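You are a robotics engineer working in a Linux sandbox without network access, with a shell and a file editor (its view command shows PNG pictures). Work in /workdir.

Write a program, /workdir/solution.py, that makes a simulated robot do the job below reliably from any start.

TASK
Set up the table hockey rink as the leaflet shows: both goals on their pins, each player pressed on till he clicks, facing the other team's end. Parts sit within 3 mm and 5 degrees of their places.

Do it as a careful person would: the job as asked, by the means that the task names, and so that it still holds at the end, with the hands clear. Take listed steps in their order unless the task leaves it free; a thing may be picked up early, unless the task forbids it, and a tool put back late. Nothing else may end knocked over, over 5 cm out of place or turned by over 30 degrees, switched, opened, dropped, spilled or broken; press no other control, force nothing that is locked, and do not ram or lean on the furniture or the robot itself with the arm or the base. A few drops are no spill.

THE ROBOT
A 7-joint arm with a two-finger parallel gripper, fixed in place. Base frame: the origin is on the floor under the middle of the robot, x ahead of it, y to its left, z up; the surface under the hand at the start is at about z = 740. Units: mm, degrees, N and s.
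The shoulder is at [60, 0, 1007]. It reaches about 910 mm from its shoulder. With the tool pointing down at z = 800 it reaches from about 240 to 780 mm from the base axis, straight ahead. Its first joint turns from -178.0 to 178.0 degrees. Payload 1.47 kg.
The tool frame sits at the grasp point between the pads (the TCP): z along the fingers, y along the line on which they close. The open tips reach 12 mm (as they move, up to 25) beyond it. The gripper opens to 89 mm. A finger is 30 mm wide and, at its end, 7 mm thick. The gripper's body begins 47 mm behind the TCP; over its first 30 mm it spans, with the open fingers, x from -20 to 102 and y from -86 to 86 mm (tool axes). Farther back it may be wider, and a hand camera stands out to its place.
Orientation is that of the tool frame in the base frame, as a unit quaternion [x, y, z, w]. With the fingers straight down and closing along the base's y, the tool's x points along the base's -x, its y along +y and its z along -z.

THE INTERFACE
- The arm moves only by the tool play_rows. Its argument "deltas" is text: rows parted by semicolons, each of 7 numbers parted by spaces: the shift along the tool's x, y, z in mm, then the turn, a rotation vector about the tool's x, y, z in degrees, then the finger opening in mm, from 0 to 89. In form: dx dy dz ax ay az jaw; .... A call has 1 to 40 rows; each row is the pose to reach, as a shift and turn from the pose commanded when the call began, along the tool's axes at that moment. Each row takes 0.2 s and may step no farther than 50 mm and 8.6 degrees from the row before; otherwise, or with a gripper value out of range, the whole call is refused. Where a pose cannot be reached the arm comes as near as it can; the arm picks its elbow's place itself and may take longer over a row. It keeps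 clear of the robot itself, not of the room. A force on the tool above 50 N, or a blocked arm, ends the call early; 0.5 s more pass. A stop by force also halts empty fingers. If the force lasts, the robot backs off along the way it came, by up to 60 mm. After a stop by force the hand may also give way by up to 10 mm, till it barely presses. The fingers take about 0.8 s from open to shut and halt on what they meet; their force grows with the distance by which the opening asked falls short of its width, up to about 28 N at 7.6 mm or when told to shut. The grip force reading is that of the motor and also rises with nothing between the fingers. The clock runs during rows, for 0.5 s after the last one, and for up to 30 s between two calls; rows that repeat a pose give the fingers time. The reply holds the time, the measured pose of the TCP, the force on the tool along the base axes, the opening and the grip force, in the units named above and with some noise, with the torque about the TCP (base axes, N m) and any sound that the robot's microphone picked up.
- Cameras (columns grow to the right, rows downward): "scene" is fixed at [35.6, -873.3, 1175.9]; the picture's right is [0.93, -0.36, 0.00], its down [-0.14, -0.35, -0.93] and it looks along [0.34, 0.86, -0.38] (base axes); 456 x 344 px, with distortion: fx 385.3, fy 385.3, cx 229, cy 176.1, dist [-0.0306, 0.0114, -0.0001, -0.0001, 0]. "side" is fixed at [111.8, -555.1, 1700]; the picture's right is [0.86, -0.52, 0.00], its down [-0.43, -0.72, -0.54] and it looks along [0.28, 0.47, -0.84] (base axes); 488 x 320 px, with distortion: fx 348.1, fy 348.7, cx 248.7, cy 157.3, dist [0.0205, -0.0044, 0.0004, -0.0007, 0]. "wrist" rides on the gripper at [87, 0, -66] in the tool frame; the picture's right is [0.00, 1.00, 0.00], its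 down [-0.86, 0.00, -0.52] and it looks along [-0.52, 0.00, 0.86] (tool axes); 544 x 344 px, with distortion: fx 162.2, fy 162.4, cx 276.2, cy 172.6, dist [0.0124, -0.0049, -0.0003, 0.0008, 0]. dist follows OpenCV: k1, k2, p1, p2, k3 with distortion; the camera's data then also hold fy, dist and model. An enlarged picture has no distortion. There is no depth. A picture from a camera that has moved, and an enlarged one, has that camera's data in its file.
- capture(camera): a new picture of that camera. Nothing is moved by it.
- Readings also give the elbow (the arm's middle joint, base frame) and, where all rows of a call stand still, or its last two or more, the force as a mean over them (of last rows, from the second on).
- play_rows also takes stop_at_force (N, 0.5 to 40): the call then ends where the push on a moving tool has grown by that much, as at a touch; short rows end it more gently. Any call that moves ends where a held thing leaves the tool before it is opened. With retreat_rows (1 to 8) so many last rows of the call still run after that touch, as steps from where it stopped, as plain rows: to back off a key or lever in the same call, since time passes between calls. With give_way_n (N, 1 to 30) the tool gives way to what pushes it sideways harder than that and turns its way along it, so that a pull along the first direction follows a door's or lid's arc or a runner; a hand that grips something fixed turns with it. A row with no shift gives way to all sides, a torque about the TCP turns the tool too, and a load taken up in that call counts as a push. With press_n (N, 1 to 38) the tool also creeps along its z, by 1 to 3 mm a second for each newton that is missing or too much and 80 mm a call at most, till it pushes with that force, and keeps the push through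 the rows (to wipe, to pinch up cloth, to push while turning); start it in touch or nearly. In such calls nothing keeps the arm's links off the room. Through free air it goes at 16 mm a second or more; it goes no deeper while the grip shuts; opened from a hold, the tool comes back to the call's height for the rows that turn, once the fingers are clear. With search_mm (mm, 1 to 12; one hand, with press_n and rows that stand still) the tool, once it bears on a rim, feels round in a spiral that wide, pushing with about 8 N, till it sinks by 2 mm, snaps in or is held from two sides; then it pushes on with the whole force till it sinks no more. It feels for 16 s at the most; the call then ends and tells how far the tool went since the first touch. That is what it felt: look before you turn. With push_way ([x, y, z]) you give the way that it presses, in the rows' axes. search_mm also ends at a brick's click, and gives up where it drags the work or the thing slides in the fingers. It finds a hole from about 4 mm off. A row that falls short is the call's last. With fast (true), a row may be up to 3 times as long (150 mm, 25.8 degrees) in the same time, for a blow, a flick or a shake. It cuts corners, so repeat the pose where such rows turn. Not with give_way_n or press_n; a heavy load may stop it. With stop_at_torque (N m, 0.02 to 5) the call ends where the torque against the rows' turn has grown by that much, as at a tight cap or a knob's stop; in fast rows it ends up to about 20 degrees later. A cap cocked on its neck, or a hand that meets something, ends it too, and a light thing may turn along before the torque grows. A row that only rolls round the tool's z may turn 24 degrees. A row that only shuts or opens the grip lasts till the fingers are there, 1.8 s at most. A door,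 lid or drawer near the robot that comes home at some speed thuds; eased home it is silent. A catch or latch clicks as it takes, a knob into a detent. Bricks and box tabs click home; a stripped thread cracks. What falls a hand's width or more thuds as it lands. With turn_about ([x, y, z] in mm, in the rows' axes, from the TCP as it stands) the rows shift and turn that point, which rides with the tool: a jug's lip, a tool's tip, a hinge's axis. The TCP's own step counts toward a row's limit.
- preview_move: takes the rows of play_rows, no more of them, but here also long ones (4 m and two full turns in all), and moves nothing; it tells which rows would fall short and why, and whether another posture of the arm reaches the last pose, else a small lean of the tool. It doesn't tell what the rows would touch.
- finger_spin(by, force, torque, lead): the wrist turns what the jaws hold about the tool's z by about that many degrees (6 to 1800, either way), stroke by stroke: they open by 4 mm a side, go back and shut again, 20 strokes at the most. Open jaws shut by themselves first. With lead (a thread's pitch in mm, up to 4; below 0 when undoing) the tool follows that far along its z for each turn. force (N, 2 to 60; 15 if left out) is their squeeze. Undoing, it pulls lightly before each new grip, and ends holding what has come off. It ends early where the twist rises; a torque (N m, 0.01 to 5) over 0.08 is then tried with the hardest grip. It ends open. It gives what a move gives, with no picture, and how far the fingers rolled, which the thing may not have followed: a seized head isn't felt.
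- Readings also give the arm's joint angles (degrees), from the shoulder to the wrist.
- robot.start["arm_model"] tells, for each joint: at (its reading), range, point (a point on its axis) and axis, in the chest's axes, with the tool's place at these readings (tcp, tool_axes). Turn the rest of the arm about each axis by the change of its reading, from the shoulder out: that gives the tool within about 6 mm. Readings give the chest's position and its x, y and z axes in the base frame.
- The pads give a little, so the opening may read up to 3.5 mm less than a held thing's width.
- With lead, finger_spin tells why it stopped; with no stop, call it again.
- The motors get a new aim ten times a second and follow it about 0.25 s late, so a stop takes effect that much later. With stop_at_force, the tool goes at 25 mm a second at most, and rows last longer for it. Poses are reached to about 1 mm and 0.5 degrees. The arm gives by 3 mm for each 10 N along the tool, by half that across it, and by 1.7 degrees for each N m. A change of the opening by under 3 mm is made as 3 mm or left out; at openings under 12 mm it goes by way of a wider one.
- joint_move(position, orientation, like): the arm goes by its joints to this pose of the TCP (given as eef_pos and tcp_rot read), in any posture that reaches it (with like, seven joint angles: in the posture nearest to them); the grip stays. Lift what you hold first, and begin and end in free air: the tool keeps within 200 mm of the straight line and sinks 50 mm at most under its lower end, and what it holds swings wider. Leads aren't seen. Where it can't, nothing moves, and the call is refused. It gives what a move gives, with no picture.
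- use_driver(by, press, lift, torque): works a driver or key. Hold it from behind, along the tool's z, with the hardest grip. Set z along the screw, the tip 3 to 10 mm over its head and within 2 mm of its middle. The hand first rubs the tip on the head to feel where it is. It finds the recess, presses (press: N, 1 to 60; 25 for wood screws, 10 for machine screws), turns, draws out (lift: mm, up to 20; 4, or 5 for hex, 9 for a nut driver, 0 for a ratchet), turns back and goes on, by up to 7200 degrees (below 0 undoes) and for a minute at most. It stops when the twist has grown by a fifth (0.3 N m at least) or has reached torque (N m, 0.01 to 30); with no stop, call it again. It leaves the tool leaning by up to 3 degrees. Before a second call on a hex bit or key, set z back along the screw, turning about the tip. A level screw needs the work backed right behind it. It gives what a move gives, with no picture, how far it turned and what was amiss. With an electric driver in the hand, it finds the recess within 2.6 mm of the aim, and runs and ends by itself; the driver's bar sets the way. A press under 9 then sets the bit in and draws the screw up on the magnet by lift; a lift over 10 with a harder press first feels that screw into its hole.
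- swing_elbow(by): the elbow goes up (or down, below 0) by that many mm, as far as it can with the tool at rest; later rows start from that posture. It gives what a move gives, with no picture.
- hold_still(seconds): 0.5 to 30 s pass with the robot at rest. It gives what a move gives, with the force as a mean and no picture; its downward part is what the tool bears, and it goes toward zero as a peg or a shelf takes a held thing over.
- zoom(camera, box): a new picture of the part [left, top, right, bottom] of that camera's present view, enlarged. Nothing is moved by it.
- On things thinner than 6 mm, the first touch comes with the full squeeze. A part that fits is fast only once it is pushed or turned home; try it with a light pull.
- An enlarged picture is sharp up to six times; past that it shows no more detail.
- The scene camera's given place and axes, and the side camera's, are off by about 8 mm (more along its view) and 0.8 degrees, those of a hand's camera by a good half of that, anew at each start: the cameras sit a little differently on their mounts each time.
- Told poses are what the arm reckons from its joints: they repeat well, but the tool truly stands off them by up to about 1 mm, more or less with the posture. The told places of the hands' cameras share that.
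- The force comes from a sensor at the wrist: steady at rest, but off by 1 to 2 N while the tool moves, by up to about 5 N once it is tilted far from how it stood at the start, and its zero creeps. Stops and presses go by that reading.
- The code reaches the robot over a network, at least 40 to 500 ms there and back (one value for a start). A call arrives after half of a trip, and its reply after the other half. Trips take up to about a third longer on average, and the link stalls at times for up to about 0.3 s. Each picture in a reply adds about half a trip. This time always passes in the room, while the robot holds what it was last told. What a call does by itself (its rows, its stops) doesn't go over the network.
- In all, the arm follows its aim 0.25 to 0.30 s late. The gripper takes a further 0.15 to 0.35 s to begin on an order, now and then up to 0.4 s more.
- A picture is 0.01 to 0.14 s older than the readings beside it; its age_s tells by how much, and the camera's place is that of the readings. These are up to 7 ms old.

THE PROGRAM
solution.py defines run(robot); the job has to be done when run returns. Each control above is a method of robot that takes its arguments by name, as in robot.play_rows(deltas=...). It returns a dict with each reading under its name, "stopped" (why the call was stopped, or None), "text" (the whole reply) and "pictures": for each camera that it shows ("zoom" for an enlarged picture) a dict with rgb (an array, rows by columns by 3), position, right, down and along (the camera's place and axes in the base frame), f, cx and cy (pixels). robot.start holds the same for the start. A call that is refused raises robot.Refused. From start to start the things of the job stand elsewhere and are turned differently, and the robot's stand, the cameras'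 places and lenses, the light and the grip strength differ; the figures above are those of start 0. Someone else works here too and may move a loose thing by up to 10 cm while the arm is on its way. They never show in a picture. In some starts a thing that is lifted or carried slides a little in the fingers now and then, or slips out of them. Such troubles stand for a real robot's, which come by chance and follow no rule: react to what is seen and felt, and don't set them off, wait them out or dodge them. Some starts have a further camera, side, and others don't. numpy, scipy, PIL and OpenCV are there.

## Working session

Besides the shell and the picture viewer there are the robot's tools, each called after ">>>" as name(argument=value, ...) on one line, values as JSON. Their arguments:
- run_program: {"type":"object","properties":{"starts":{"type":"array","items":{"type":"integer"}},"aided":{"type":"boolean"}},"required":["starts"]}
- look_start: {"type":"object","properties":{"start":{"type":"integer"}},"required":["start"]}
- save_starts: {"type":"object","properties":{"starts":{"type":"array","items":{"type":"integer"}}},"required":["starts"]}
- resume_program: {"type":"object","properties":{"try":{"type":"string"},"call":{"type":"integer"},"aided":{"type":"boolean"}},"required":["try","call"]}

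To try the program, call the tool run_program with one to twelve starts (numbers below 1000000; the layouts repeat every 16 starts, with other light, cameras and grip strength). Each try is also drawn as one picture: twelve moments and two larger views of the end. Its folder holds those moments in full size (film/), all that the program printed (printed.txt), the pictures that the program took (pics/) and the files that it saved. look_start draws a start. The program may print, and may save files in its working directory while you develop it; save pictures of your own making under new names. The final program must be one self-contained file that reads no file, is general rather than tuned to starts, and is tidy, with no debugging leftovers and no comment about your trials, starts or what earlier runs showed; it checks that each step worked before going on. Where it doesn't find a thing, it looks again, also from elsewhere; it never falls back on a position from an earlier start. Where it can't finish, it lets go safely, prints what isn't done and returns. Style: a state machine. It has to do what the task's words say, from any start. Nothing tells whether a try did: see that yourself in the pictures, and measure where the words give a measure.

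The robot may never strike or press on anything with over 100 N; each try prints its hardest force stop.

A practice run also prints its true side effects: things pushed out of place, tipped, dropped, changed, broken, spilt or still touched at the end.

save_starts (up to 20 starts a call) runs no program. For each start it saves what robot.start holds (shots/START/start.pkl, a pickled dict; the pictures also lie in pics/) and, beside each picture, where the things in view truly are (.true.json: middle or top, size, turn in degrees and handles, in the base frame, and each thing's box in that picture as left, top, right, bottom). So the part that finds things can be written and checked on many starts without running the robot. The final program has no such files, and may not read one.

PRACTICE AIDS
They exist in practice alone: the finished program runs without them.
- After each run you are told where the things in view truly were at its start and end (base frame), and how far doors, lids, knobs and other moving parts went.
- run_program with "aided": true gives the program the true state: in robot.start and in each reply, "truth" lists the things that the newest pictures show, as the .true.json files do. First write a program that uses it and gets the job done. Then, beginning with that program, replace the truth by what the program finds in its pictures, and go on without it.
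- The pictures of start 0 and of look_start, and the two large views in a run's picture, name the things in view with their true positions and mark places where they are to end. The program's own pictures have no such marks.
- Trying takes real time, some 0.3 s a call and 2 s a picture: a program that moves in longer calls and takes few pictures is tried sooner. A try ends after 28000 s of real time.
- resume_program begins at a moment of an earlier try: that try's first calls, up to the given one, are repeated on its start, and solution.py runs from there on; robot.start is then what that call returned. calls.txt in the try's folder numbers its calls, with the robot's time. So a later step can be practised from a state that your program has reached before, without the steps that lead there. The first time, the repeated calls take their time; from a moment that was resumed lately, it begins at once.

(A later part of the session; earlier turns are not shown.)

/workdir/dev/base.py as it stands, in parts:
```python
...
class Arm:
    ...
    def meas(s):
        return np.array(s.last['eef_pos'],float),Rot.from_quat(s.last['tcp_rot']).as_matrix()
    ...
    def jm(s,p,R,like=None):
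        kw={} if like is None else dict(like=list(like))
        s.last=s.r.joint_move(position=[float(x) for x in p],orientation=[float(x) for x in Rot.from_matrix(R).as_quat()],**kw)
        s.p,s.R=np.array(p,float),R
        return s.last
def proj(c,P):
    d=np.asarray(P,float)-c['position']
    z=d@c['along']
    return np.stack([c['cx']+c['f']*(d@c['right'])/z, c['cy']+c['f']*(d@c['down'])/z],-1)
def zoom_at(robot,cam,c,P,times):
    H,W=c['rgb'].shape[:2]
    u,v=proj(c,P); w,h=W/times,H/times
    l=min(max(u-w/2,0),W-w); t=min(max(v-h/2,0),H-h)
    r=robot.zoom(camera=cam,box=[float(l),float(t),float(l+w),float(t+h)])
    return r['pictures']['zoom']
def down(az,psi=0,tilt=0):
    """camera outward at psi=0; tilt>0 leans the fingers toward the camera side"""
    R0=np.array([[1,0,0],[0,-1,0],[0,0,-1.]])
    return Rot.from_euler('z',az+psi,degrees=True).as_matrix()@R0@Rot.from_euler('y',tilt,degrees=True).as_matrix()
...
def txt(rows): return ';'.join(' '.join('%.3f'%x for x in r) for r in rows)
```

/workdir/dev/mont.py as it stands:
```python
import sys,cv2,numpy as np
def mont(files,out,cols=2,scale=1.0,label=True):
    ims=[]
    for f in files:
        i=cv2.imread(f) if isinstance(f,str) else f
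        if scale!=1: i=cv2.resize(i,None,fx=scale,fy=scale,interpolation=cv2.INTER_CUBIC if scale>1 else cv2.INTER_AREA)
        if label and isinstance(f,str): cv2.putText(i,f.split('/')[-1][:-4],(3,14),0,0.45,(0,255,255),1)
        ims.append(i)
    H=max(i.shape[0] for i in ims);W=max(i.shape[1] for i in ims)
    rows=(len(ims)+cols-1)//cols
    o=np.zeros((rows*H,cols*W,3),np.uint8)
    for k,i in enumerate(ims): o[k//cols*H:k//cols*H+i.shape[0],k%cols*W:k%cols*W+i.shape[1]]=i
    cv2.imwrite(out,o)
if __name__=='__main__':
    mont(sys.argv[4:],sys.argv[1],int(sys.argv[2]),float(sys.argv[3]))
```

```bash
cd /workdir; cut -c1-900 $(ls -d runs/* | tail -1)/printed.txt
```

```text
time: 3.3
eef_pos: [400.3, 0.1, 1100.1]
tcp_rot: [1.0, 0.001, 0.001, 0.0]
wrist_force: [0.5, 0.2, 0.1]
moment: [-0.02, 0.07, 0.0]
width: 88.9
grip_force: 0.0
joint angles: [-0.1, -26.4, 0.1, 120.3, 0.1, 86.0, -0.1]
elbow: [-22.9, -0.2, 1292.8]
chest position: [-0.2, 0.0, 1006.9]
chest axes: [[1.0, 0.0, 0.0], [0.0, 1.0, 0.0], [0.0, 0.0, 1.0]]
PREV [560.   0. 800.] {'stopped': None, 'text': 'every row is in reach', 'every row is in reach': '', 'truth': [{'name': 'table hockey rink', 'centre': [453.0, 49.0, 767.0], 'size': [580.0, 270.0, 54.0], 'yaw': -94.0, 'tilt': 0, 'foot_top_z': [740.0, 794.0]}, {'name': 'hockey goal', 'centre': [482.0, 432.0, 762.0], 'size': [40.0, 74.0, 44.0], 'yaw': -12.0, 'tilt': 0, 'foot_top_z': [740.0, 784.0]}, {'name': 'hockey goal', 'centre': [243.0, -283.0, 762.0], 'size': [40.0, 74.0, 44.0], 'yaw': 25.0, 'tilt': 0, 'foot_top_z': [740.0, 784.0]}, {'name': 'red hockey goalie', 'centre': [237.0, -145.0, 752.0], 'size': [29.0, 27.0, 63.0], 'yaw': 65.0, 'tilt': 88, 'foot_top_z': [737.0, 767.0]}, {'name': 'red hockey skater', 'centre': [214.0, 176.0, 751.0], 'size': [36.0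, 27.0, 63.0], 'yaw': 79.0, 'tilt': 79, 'foot_top_z': [732.0, 770.0]}, {'name': 'red hockey skater', 'centre': [308.0, 451.0, 754.0], 
PREV [910.   0. 800.] {'stopped': None, 'text': 'would fall short: row 1 (row 1: the arm is stretched; short by 157.0 mm and 0.0 degrees; no clear posture reaches the last pose from here)', 'would fall short': 'row 1 (row 1: the arm is stretched; short by 157.0 mm and 0.0 degrees; no clear posture reaches the last pose from here)', 'truth': [{'name': 'table hockey rink', 'centre': [453.0, 49.0, 767.0], 'size': [580.0, 270.0, 54.0], 'yaw': -94.0, 'tilt': 0, 'foot_top_z': [740.0, 794.0]}, {'name': 'hockey goal', 'centre': [482.0, 432.0, 762.0], 'size': [40.0, 74.0, 44.0], 'yaw': -12.0, 'tilt': 0, 'foot_top_z': [740.0, 784.0]}, {'name': 'hockey goal', 'centre': [243.0, -283.0, 762.0], 'size': [40.0, 74.0, 44.0], 'yaw': 25.0, 'tilt': 0, 'foot_top_z': [740.0, 784.0]}, {'name': 'red hockey goalie', 'centre': [237.0, -145.0, 752.0], 'size': [29.0, 27.0, 63.0], 'yaw': 65.0, 'tilt': 88, 'foot_top
PREV [240.   0. 800.] {'stopped': None, 'text': 'every row is in reach', 'every row is in reach': '', 'truth': [{'name': 'table hockey rink', 'centre': [453.0, 49.0, 767.0], 'size': [580.0, 270.0, 54.0], 'yaw': -94.0, 'tilt': 0, 'foot_top_z': [740.0, 794.0]}, {'name': 'hockey goal', 'centre': [482.0, 432.0, 762.0], 'size': [40.0, 74.0, 44.0], 'yaw': -12.0, 'tilt': 0, 'foot_top_z': [740.0, 784.0]}, {'name': 'hockey goal', 'centre': [243.0, -283.0, 762.0], 'size': [40.0, 74.0, 44.0], 'yaw': 25.0, 'tilt': 0, 'foot_top_z': [740.0, 784.0]}, {'name': 'red hockey goalie', 'centre': [237.0, -145.0, 752.0], 'size': [29.0, 27.0, 63.0], 'yaw': 65.0, 'tilt': 88, 'foot_top_z': [737.0, 767.0]}, {'name': 'red hockey skater', 'centre': [214.0, 176.0, 751.0], 'size': [36.0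, 27.0, 63.0], 'yaw': 79.0, 'tilt': 79, 'foot_top_z': [732.0, 770.0]}, {'name': 'red hockey skater', 'centre': [308.0, 451.0, 754.0], 
PREV [240.   0. 770.] {'stopped': None, 'text': 'every row is in reach', 'every row is in reach': '', 'truth': [{'name': 'table hockey rink', 'centre': [453.0, 49.0, 767.0], 'size': [580.0, 270.0, 54.0], 'yaw': -94.0, 'tilt': 0, 'foot_top_z': [740.0, 794.0]}, {'name': 'hockey goal', 'centre': [482.0, 432.0, 762.0], 'size': [40.0, 74.0, 44.0], 'yaw': -12.0, 'tilt': 0, 'foot_top_z': [740.0, 784.0]}, {'name': 'hockey goal', 'centre': [243.0, -283.0, 762.0], 'size': [40.0, 74.0, 44.0], 'yaw': 25.0, 'tilt': 0, 'foot_top_z': [740.0, 784.0]}, {'name': 'red hockey goalie', 'centre': [237.0, -145.0, 752.0], 'size': [29.0, 27.0, 63.0], 'yaw': 65.0, 'tilt': 88, 'foot_top_z': [737.0, 767.0]}, {'name': 'red hockey skater', 'centre': [214.0, 176.0, 751.0], 'size': [36.0, 27.0, 63.0], 'yaw': 79.0, 'tilt': 79, 'foot_top_z': [732.0, 770.0]}, {'name': 'red hockey skater', 'centre': [308.0, 451.0, 754.0], 
(-45, 450, 950, 0, 0, array([ 378.2, -318.2,  950. ])) 6.9 [377.9, -318.1, 950.7] [-20.5, -3.1, -24.1, 123.0, -1.7, 59.7, 1.5] [82.1, -31.0, 1301.9] None
(-45, 450, 950, 90, 0, array([ 378.2, -318.2,  950. ])) 10.7 [376.7, -318.1, 948.6] [-18.4, -3.0, -26.3, 123.1, -1.6, 59.7, -88.9] [83.1, -32.0, 1302.0] None
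(-45, 450, 950, 160, 0, array([ 378.2, -318.2,  950. ])) 13.1 [378.8, -319.0, 950.7] [-16.6, -2.7, -27.9, 122.4, -1.6, 60.1, -158.8] [83.9, -32.9, 1302.1] None
(-45, 450, 950, 178, 0, array([ 378.2, -318.2,  950. ])) 14.4 [378.4, -317.8, 949.9] [5.4, -3.8, -49.5, 122.6, -3.1, 60.3, -175.5] [77.9, -38.1, 1301.9] None
(-45, 450, 950, 90, 0, array([ 378.2, -318.2,  950. ])) 17.2 [378.3, -318.7, 949.9] [-0.1, -3.5, -44.3, 122.7, -2.7, 59.9, -87.7] [79.8, -37.0, 1302.0] None
(-45, 450, 950, 0, 0, array([ 378.2, -318.2,  950. ])) 20.3 [378.1, -318.1, 949.7] [-4.9, -3.6, -39.4, 123.0, -2.8, 59.7, 2.3] [79.0, -35.0, 1302.1] None
(-45, 450, 950, -90, 0, array([ 378.2, -318.2,  950. ])) 23.3 [378.1, -318.2, 950.0] [-9.1, -3.2, -35.4, 122.8, -2.2, 59.9, 91.4] [81.0, -34.1, 1301.8] None
(-45, 450, 950, -170, 0, array([ 378.2, -318.2,  950. ])) 26.1 [377.9, -318.1, 950.1] [-12.5, -3.3, -32.0, 123.0, -1.9, 59.7, 171.7] [81.0, -33.1, 1301.9] None
(-45, 450, 950, -20, 0, array([ 378.2, -318.2,  950. ])) 30.6 [378.5, -317.9, 950.1] [-9.6, -3.3, -34.7, 122.9, -2.4, 59.8, 21.8] [81.0, -34.1, 1301.9] None
(-45, 600, 850, 0, 70, array([ 484.3, -424.3,  850. ])) 33.2 [484.2, -423.6, 851.1] [-7.3, 51.6, -44.0, 133.5, -5.9, -65.3, 36.0] [306.0, -68.0, 1159.1] None
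(-45, 600, 850, 45, 70, array([ 484.3, -424.3,  850. ])) 35.3 [484.8, -424.8, 848.9] [-39.7, 63.5, -39.3, 96.4, -59.6, -87.4, 39.7] [255.1, -204.0, 1100.9] None
(-45, 600, 850, -45, 70, array([ 484.3, -424.3,  850. ])) 38.5 [483.5, -424.3, 850.1] [8.5, 60.9, -35.8, 99.6, 104.5, -39.6, -30.6] [338.0, 10.1, 1111.9] None
(-45, 450, 850, 0, 70, array([ 378.2, -318.2,  850. ])) 40.4 [379.2, -318.2, 850.5] [-1.2, 47.1, -43.0, 160.7, -0.3, -85.4, 32.0] [300.0, -41.0, 1178.0] None
(-45, 800, 850, 0, 35, array([ 625.7, -565.7,  850. ])) 43.6 [627.2, -562.7, 850.4] [-62.9, 58.2, 27.7, 67.7, -42.0, 26.2, 22.7] [205.9, -231.9, 1122.2] None
time: 43.6
eef_pos: [627.2, -562.7, 850.4]
tcp_rot: [0.882, -0.36, 0.28, 0.115]
wrist_force: [0.7, -0.1, -0.1]
moment: [0.04, 0.07, -0.03]
width: 88.9
grip_force: 0.1
joint angles: [-62.9, 58.2, 27.7, 67.7, -42.0, 26.2, 22.7]
elbow: [205.9, -231.9, 1122.2]
joints allow a turn about the tool's z of: [200.0, -200.0]
chest position: [-0.2, 0.0, 1006.9]
chest axes: [[1.0, 0.0, 0.0], [0.0, 1.0, 0.0], [0.0, 0.0, 1.0]]
(-45, 200, 850, 0, 0, array([ 201.4, -141.4,  850. ])) 48.0 [202.3, -140.8, 852.0] [-75.6, -62.0, 37.9, 175.0, 36.6, 66.0, -27.4] [32.1, 240.0, 1181.0] None
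(0, 400, 1100, 0, 0, array([ 460.,    0., 1100.])) 51.5 [461.0, -1.1, 1099.5] [-81.4, -37.9, 56.8, 108.4, 30.9, 94.1, -28.6] [79.9, 162.1, 1255.9] None
[461.0, -1.2, 1099.5] [1.0, -0.001, -0.001, 0.001] [0.3, -0.1, 0.1] [0.2, -0.3, 0.01]
[461.0, -1.2, 1099.5] [1.0, -0.001, -0.001, 0.001] [0.4, -0.3, 0.1] [0.21, -0.29, 0.03]
[461.0, -1.2, 1099.5] [1.0, -0.001, -0.001, 0.001] [0.3, -0.3, 0.0] [0.21, -0.29, 0.04]
{'stopped': None, 'text': 'taken', 'taken': '', 'truth': [{'name': 'table hockey rink', 'centre': [453.0, 49.0, 767.0], 'size': [580.0, 270.0, 54.0], 'yaw': -94.0, 'tilt': 0, 'foot_top_z': [740.0, 794.0]}, {'name': 'hockey goal', 'centre': [482.0, 432.0, 762.0], 'size': [40.0, 74.0, 44.0], 'yaw': -12.0, 'tilt': 0, 'foot_top_z': [740.0, 784.0]}, {'name': 'hockey goal', 'centre': [243.0, -283.0, 762.0], 'size': [40.0, 74.0, 44.0], 'yaw': 25.0, 'tilt': 0, 'foot_top_z': [740.0, 784.0]}, {'name': 'red hockey goalie', 'centre': [237.0, -145.0, 752.0], 'size': [29.0, 27.0, 63.0], 'yaw': 65.0, 'tilt': 88, 'foot_top_z': [737.0, 767.0]}, {'name': 'red hockey skater', 'centre': [214.0, 176.0, 751.0], 'size': [36.0, 27.0, 63.0], 'yaw': 79.0, 'tilt': 79, 'foot_top_z': [732.0, 770.0]}, {'name': 'red hockey skater', 'centre': [308.0, 451.0, 754.0], 'size': [36.0, 27.0, 63.0], 'yaw': 137.0, 'tilt': 88, 
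```

```bash
cd /workdir; cat >> dev/base.py <<'EOF'
CAM=np.array([86.5,0,-66.7])
def azof(p): return np.degrees(np.arctan2(p[1],p[0]-60))
def psiof(p,R):
    x=R[:,1]; yaw=np.degrees(np.arctan2(x[0],-x[1]))
    return (yaw-azof(p)+180)%360-180
def travel(a,p,R,jaw=None,hold=2):
    """straight line, yaw unwrapped so that the wrist never passes its limit"""
    p0,R0=a.meas(); jaw=a.jaw if jaw is None else jaw
    y0=azof(p0)+psiof(p0,R0); y1=azof(p)+psiof(p,R)
    Z=lambda y:Rot.from_euler('z',y,degrees=True)
    t0=Z(-y0)*Rot.from_matrix(R0); t1=Z(-y1)*Rot.from_matrix(R); w=(t0.inv()*t1).as_rotvec()
    n=max(1,int(np.ceil(max(np.linalg.norm(p-p0)/40,(abs(y1-y0)+np.degrees(np.linalg.norm(w)))/8))))
    P=[(p0+(p-p0)*k/n,(Z(y0+(y1-y0)*k/n)*t0*Rot.from_rotvec(w*k/n)).as_matrix()) for k in range(1,n+1)]
    P+=[P[-1]]*hold
    while P:
        c,P=P[:20],P[20:]
        a.last=a.r.play_rows(deltas=txt([np.r_[R0.T@(q-p0),Rot.from_matrix(R0.T@S).as_rotvec(degrees=True),jaw] for q,S in c]))
        p0,R0=c[-1]
    a.jaw=jaw; a.p,a.R=a.meas()
    if np.linalg.norm(a.p-p)>4: print('short',p,a.p)
def campose(a):
    p,R=a.meas()
    al=R@np.array([-0.517,0,0.856]); ri=R[:,1]
    return dict(position=p+R@CAM,along=al,right=ri,down=np.cross(al,ri),f=162.2,cx=276.2,cy=172.6,rgb=np.zeros((344,544,3)))
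def view(a,P,D,beta,psi,times,tilt=0):
    P=np.asarray(P,float)
    R=down(azof(P),psi,tilt); b=np.radians(beta)
    d=R@np.array([-np.sin(b),0,np.cos(b)])
    travel(a,P-D*d-R@CAM,R)
    return [zoom_at(a.r,'wrist',campose(a),P,t) for t in np.atleast_1d(times)]
EOF
cat dev/base.py > solution.py; cat >> solution.py <<'EOF'
def run(robot):
    a=Arm(robot)
    a.jm([400,0,1100],down(0),like=[0,-10,0,100,0,80,0])
    C=np.array([491,-20,770.])
    # rink
    for P,D,b,psi,t,tilt in [(C,330,15,0,1.5,-15),(C+[0,130,0],220,15,0,1.5,0),(C+[0,-130,0],220,15,0,1.5,0),(C+[0,-130,0],200,15,90,1.5,0),(C+[0,130,0],200,15,-90,1.5,0),(C+[0,130,0],200,25,90,1.5,0),(C+[0,-130,0],200,25,-90,1.5,0),(C,220,20,150,1.5,0),(C,220,20,-150,1.5,0),(C,220,20,0,1.5,25),(C,220,20,90,1.5,25),(C,220,20,-90,1.5,-25)]:
        view(a,P,D,b,psi,t,tilt)
    view(a,C+[0,165,0],150,45,-90,[3,6]); view(a,C+[0,165,0],150,45,0,[3,6])
    for P in ([454,321,754],[549,321,752],[314,476,751],[348,334,762]):
        view(a,P,150,0,0,4)
        for psi in (-150,-90,-30,30,90,150):
            view(a,P,190,40,psi,5 if P[2]<760 else 4)
EOF
```

```text
(no output)
```

>>> run_program(starts=[15])

```text
start 15: the program ran to its end; ended at 189 s after 100 calls; force stops 0; side effects: none; picture: runs/006_start15/film.png
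truly, at the start (base frame, mm): table hockey rink middle [491.0, -20.0, 767.0], turned -90.0 degrees; hockey goal middle [348.0, 334.0, 762.0], turned -43.0 degrees; hockey goal middle [295.0, -361.0, 762.0], turned -162.0 degrees; red hockey goalie middle [339.0, -470.0, 752.0], turned 154.0 degrees; red hockey skater middle [454.0, 321.0, 754.0], turned -81.0 degrees; red hockey skater middle [586.0, 453.0, 754.0], turned -17.0 degrees; red hockey skater middle [593.0, -379.0, 754.0], turned 22.0 degrees; blue hockey goalie middle [549.0, 321.0, 752.0], turned 172.0 degrees; blue hockey skater middle [312.0, -41.0, 751.0], turned 162.0 degrees; blue hockey skater middle [408.0, -359.0, 751.0], turned -105.0 degrees; blue hockey skater middle [314.0, 476.0, 751.0], turned 74.0 degrees
truly, at the end (base frame, mm): table hockey rink middle [491.0, -20.0, 767.0], turned -90.0 degrees; hockey goal middle [348.0, 334.0, 762.0], turned -43.0 degrees; hockey goal middle [295.0, -361.0, 762.0], turned -162.0 degrees; red hockey goalie middle [339.0, -470.0, 752.0], turned 154.0 degrees; red hockey skater middle [454.0, 321.0, 754.0], turned -81.0 degrees; red hockey skater middle [586.0, 453.0, 754.0], turned -17.0 degrees; red hockey skater middle [593.0, -379.0, 754.0], turned 22.0 degrees; blue hockey goalie middle [549.0, 321.0, 752.0], turned 172.0 degrees; blue hockey skater middle [312.0, -41.0, 751.0], turned 162.0 degrees; blue hockey skater middle [408.0, -359.0, 751.0], turned -105.0 degrees; blue hockey skater middle [314.0, 476.0, 751.0], turned 74.0 degrees; folded teal ski shirt middle [443.0, 660.0, 779.0], turned -89.0 degrees; folded grey ski shirt middle [456.0, 658.0, 753.0], turned -91.0 degrees
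```

```bash
cd /workdir; D=$(ls -d runs/* | tail -1); echo $D; python3 - <<EOF
import sys,glob,cv2
sys.path.insert(0,'dev')
from mont import mont
Z=sorted(glob.glob('$D/pics/*zoom.png')); print(len(Z))
mont(Z[:16],'v/a.png',4,0.75)
mont(Z[16:30],'v/b.png',4,0.75)
mont(Z[30:],'v/c.png',4,0.75)
EOF
```

```text
runs/006_start15
44
```

View /workdir/v/a.png

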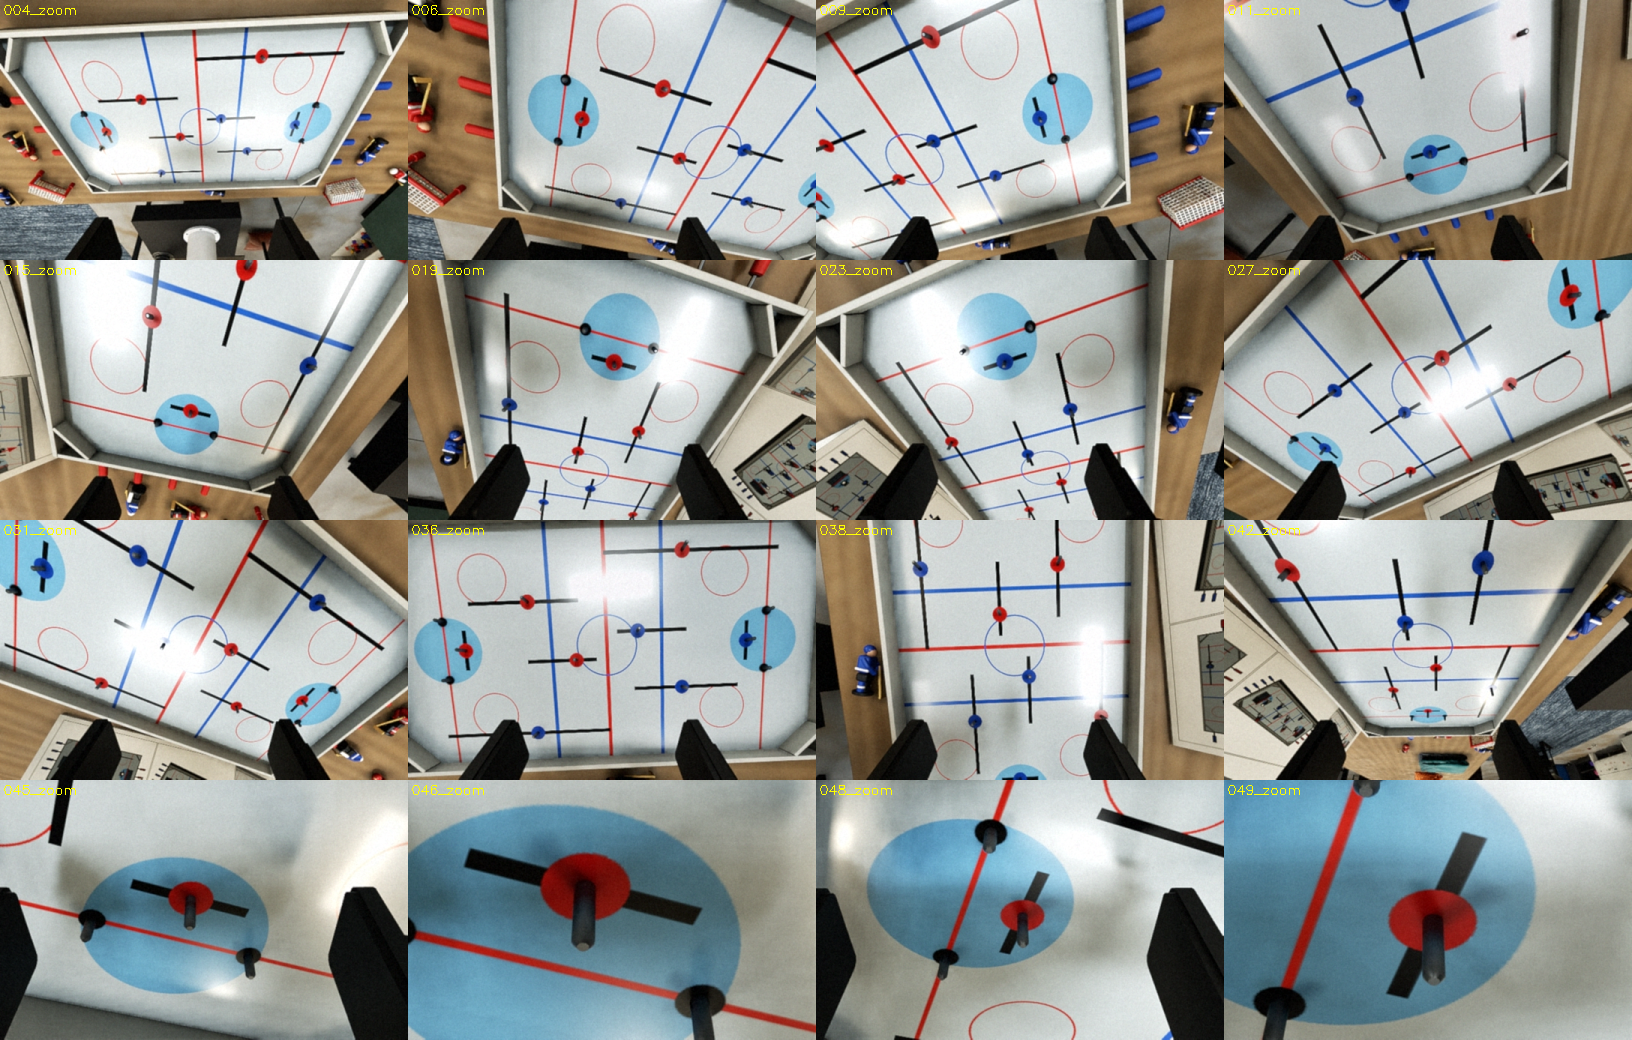

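View /workdir/v/b.png

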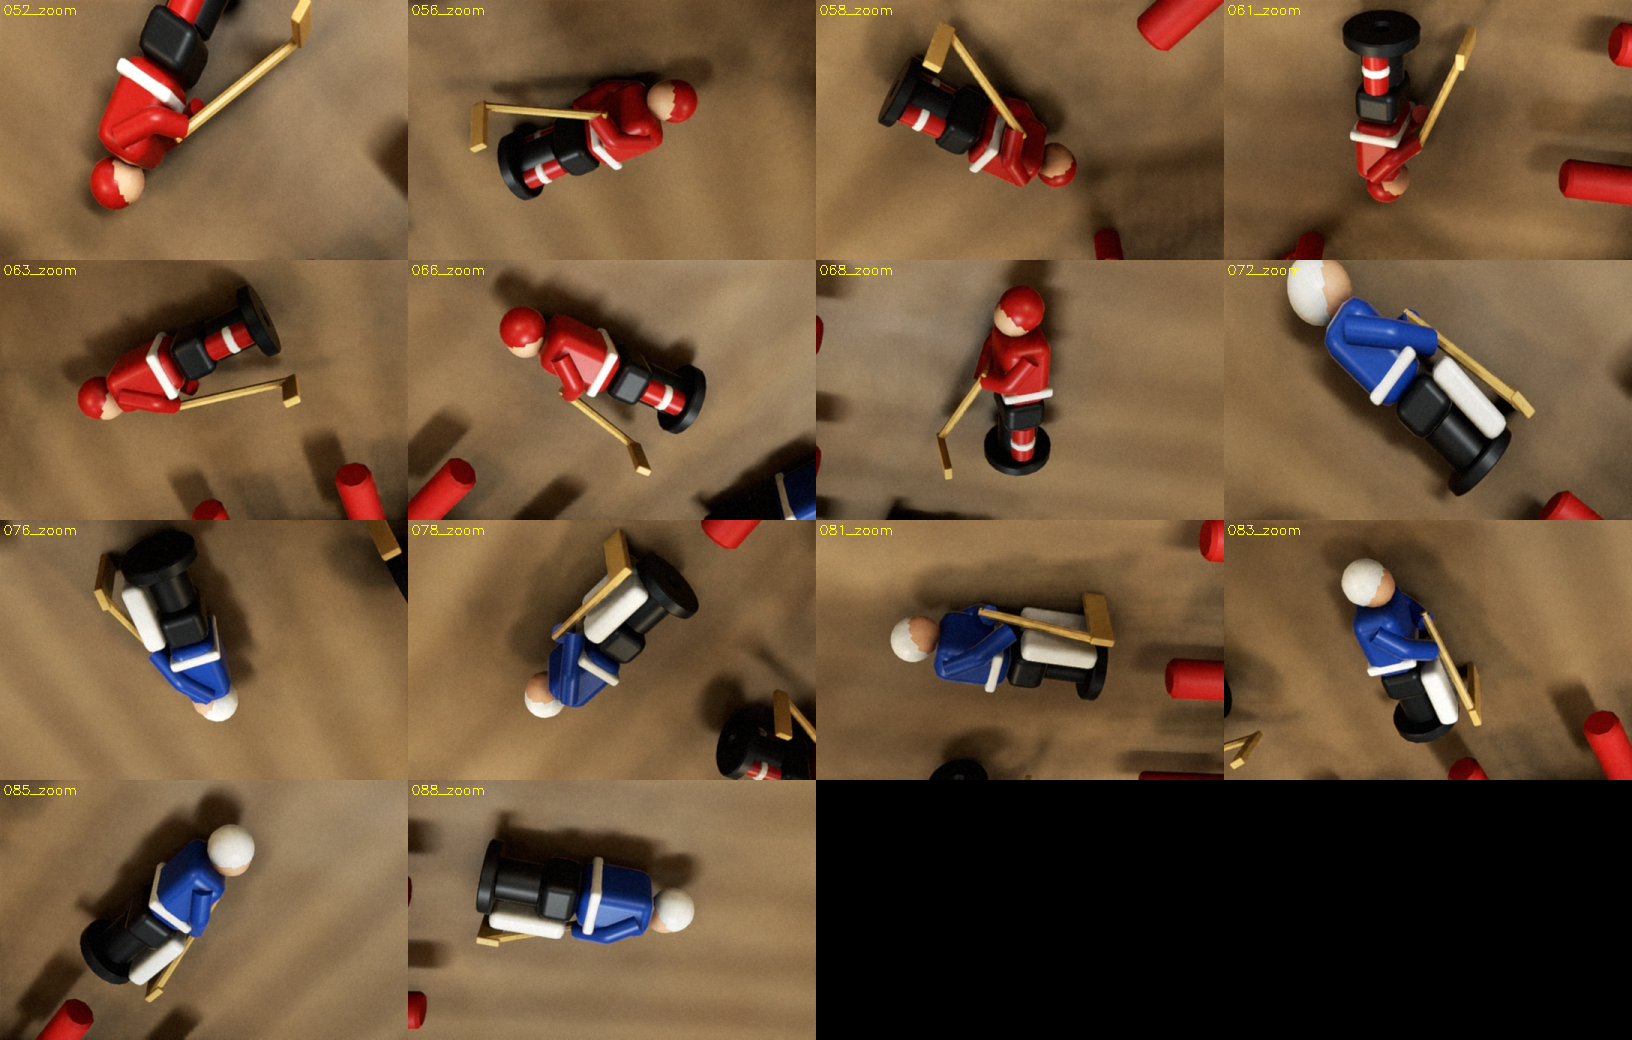

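View /workdir/v/c.png

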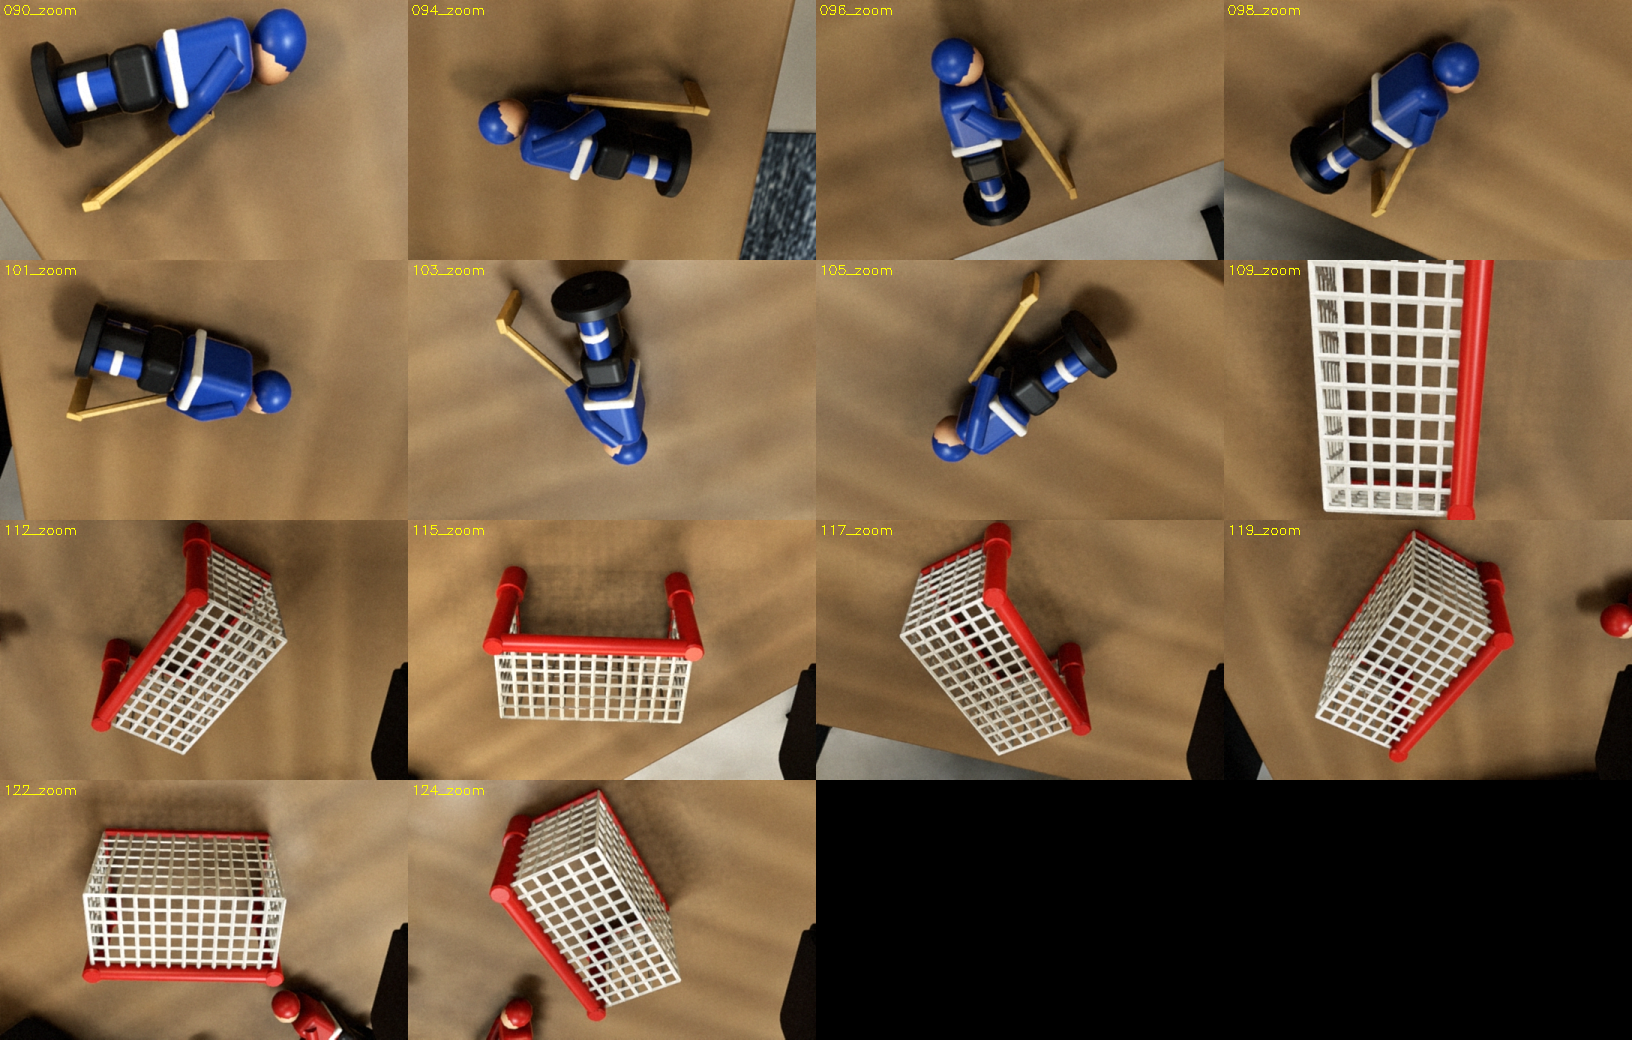

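```bash
cd /workdir; cat > dev/load.py <<'EOF'
import json,glob,cv2,numpy as np
def pic(path):
    path=path.rsplit('.',1)[0]
    d=json.load(open(path+'.json'))
    d={k:(np.array(v) if isinstance(v,list) else v) for k,v in d.items()}
    d['rgb']=cv2.imread(path+'.png')[:,:,::-1].copy()
    return d
def zooms(run): return sorted(glob.glob(f'/workdir/runs/{run}/pics/*zoom.png'))
EOF
python3 - <<'EOF'
import sys; sys.path.insert(0,'dev')
from load import *
from base import proj
Z=zooms('006_start15')
s=3.0
xs=np.arange(-260,260,1/s); ys=np.arange(145,-145,-1/s)
X,Y=np.meshgrid(xs,ys)
P=np.stack([491+Y,-20-X,np.full_like(X,770)],-1)
c=pic(Z[9]); uv=proj(c,P).astype(np.float32)
im=cv2.remap(c['rgb'],uv[...,0],uv[...,1],cv2.INTER_CUBIC)[:,:,::-1].copy()
c=pic(Z[0]); uv=proj(c,P).astype(np.float32)
im2=cv2.remap(c['rgb'],uv[...,0],uv[...,1],cv2.INTER_CUBIC)[:,:,::-1].copy()
m=im.sum(2)==0; im[m]=im2[m]
for x in range(-250,251,25):
    u=int((x+260)*s); cv2.line(im,(u,0),(u,im.shape[0]),(0,200,0),1); cv2.putText(im,str(x),(u+2,12),0,0.45,(0,255,255),1)
for y in range(-125,126,25):
    v=int((145-y)*s); cv2.line(im,(0,v),(im.shape[1],v),(0,200,0),1); cv2.putText(im,str(y),(2,v-2),0,0.45,(0,255,255),1)
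cv2.imwrite('v/a.png',im)
EOF
```

```text
(no output)
```

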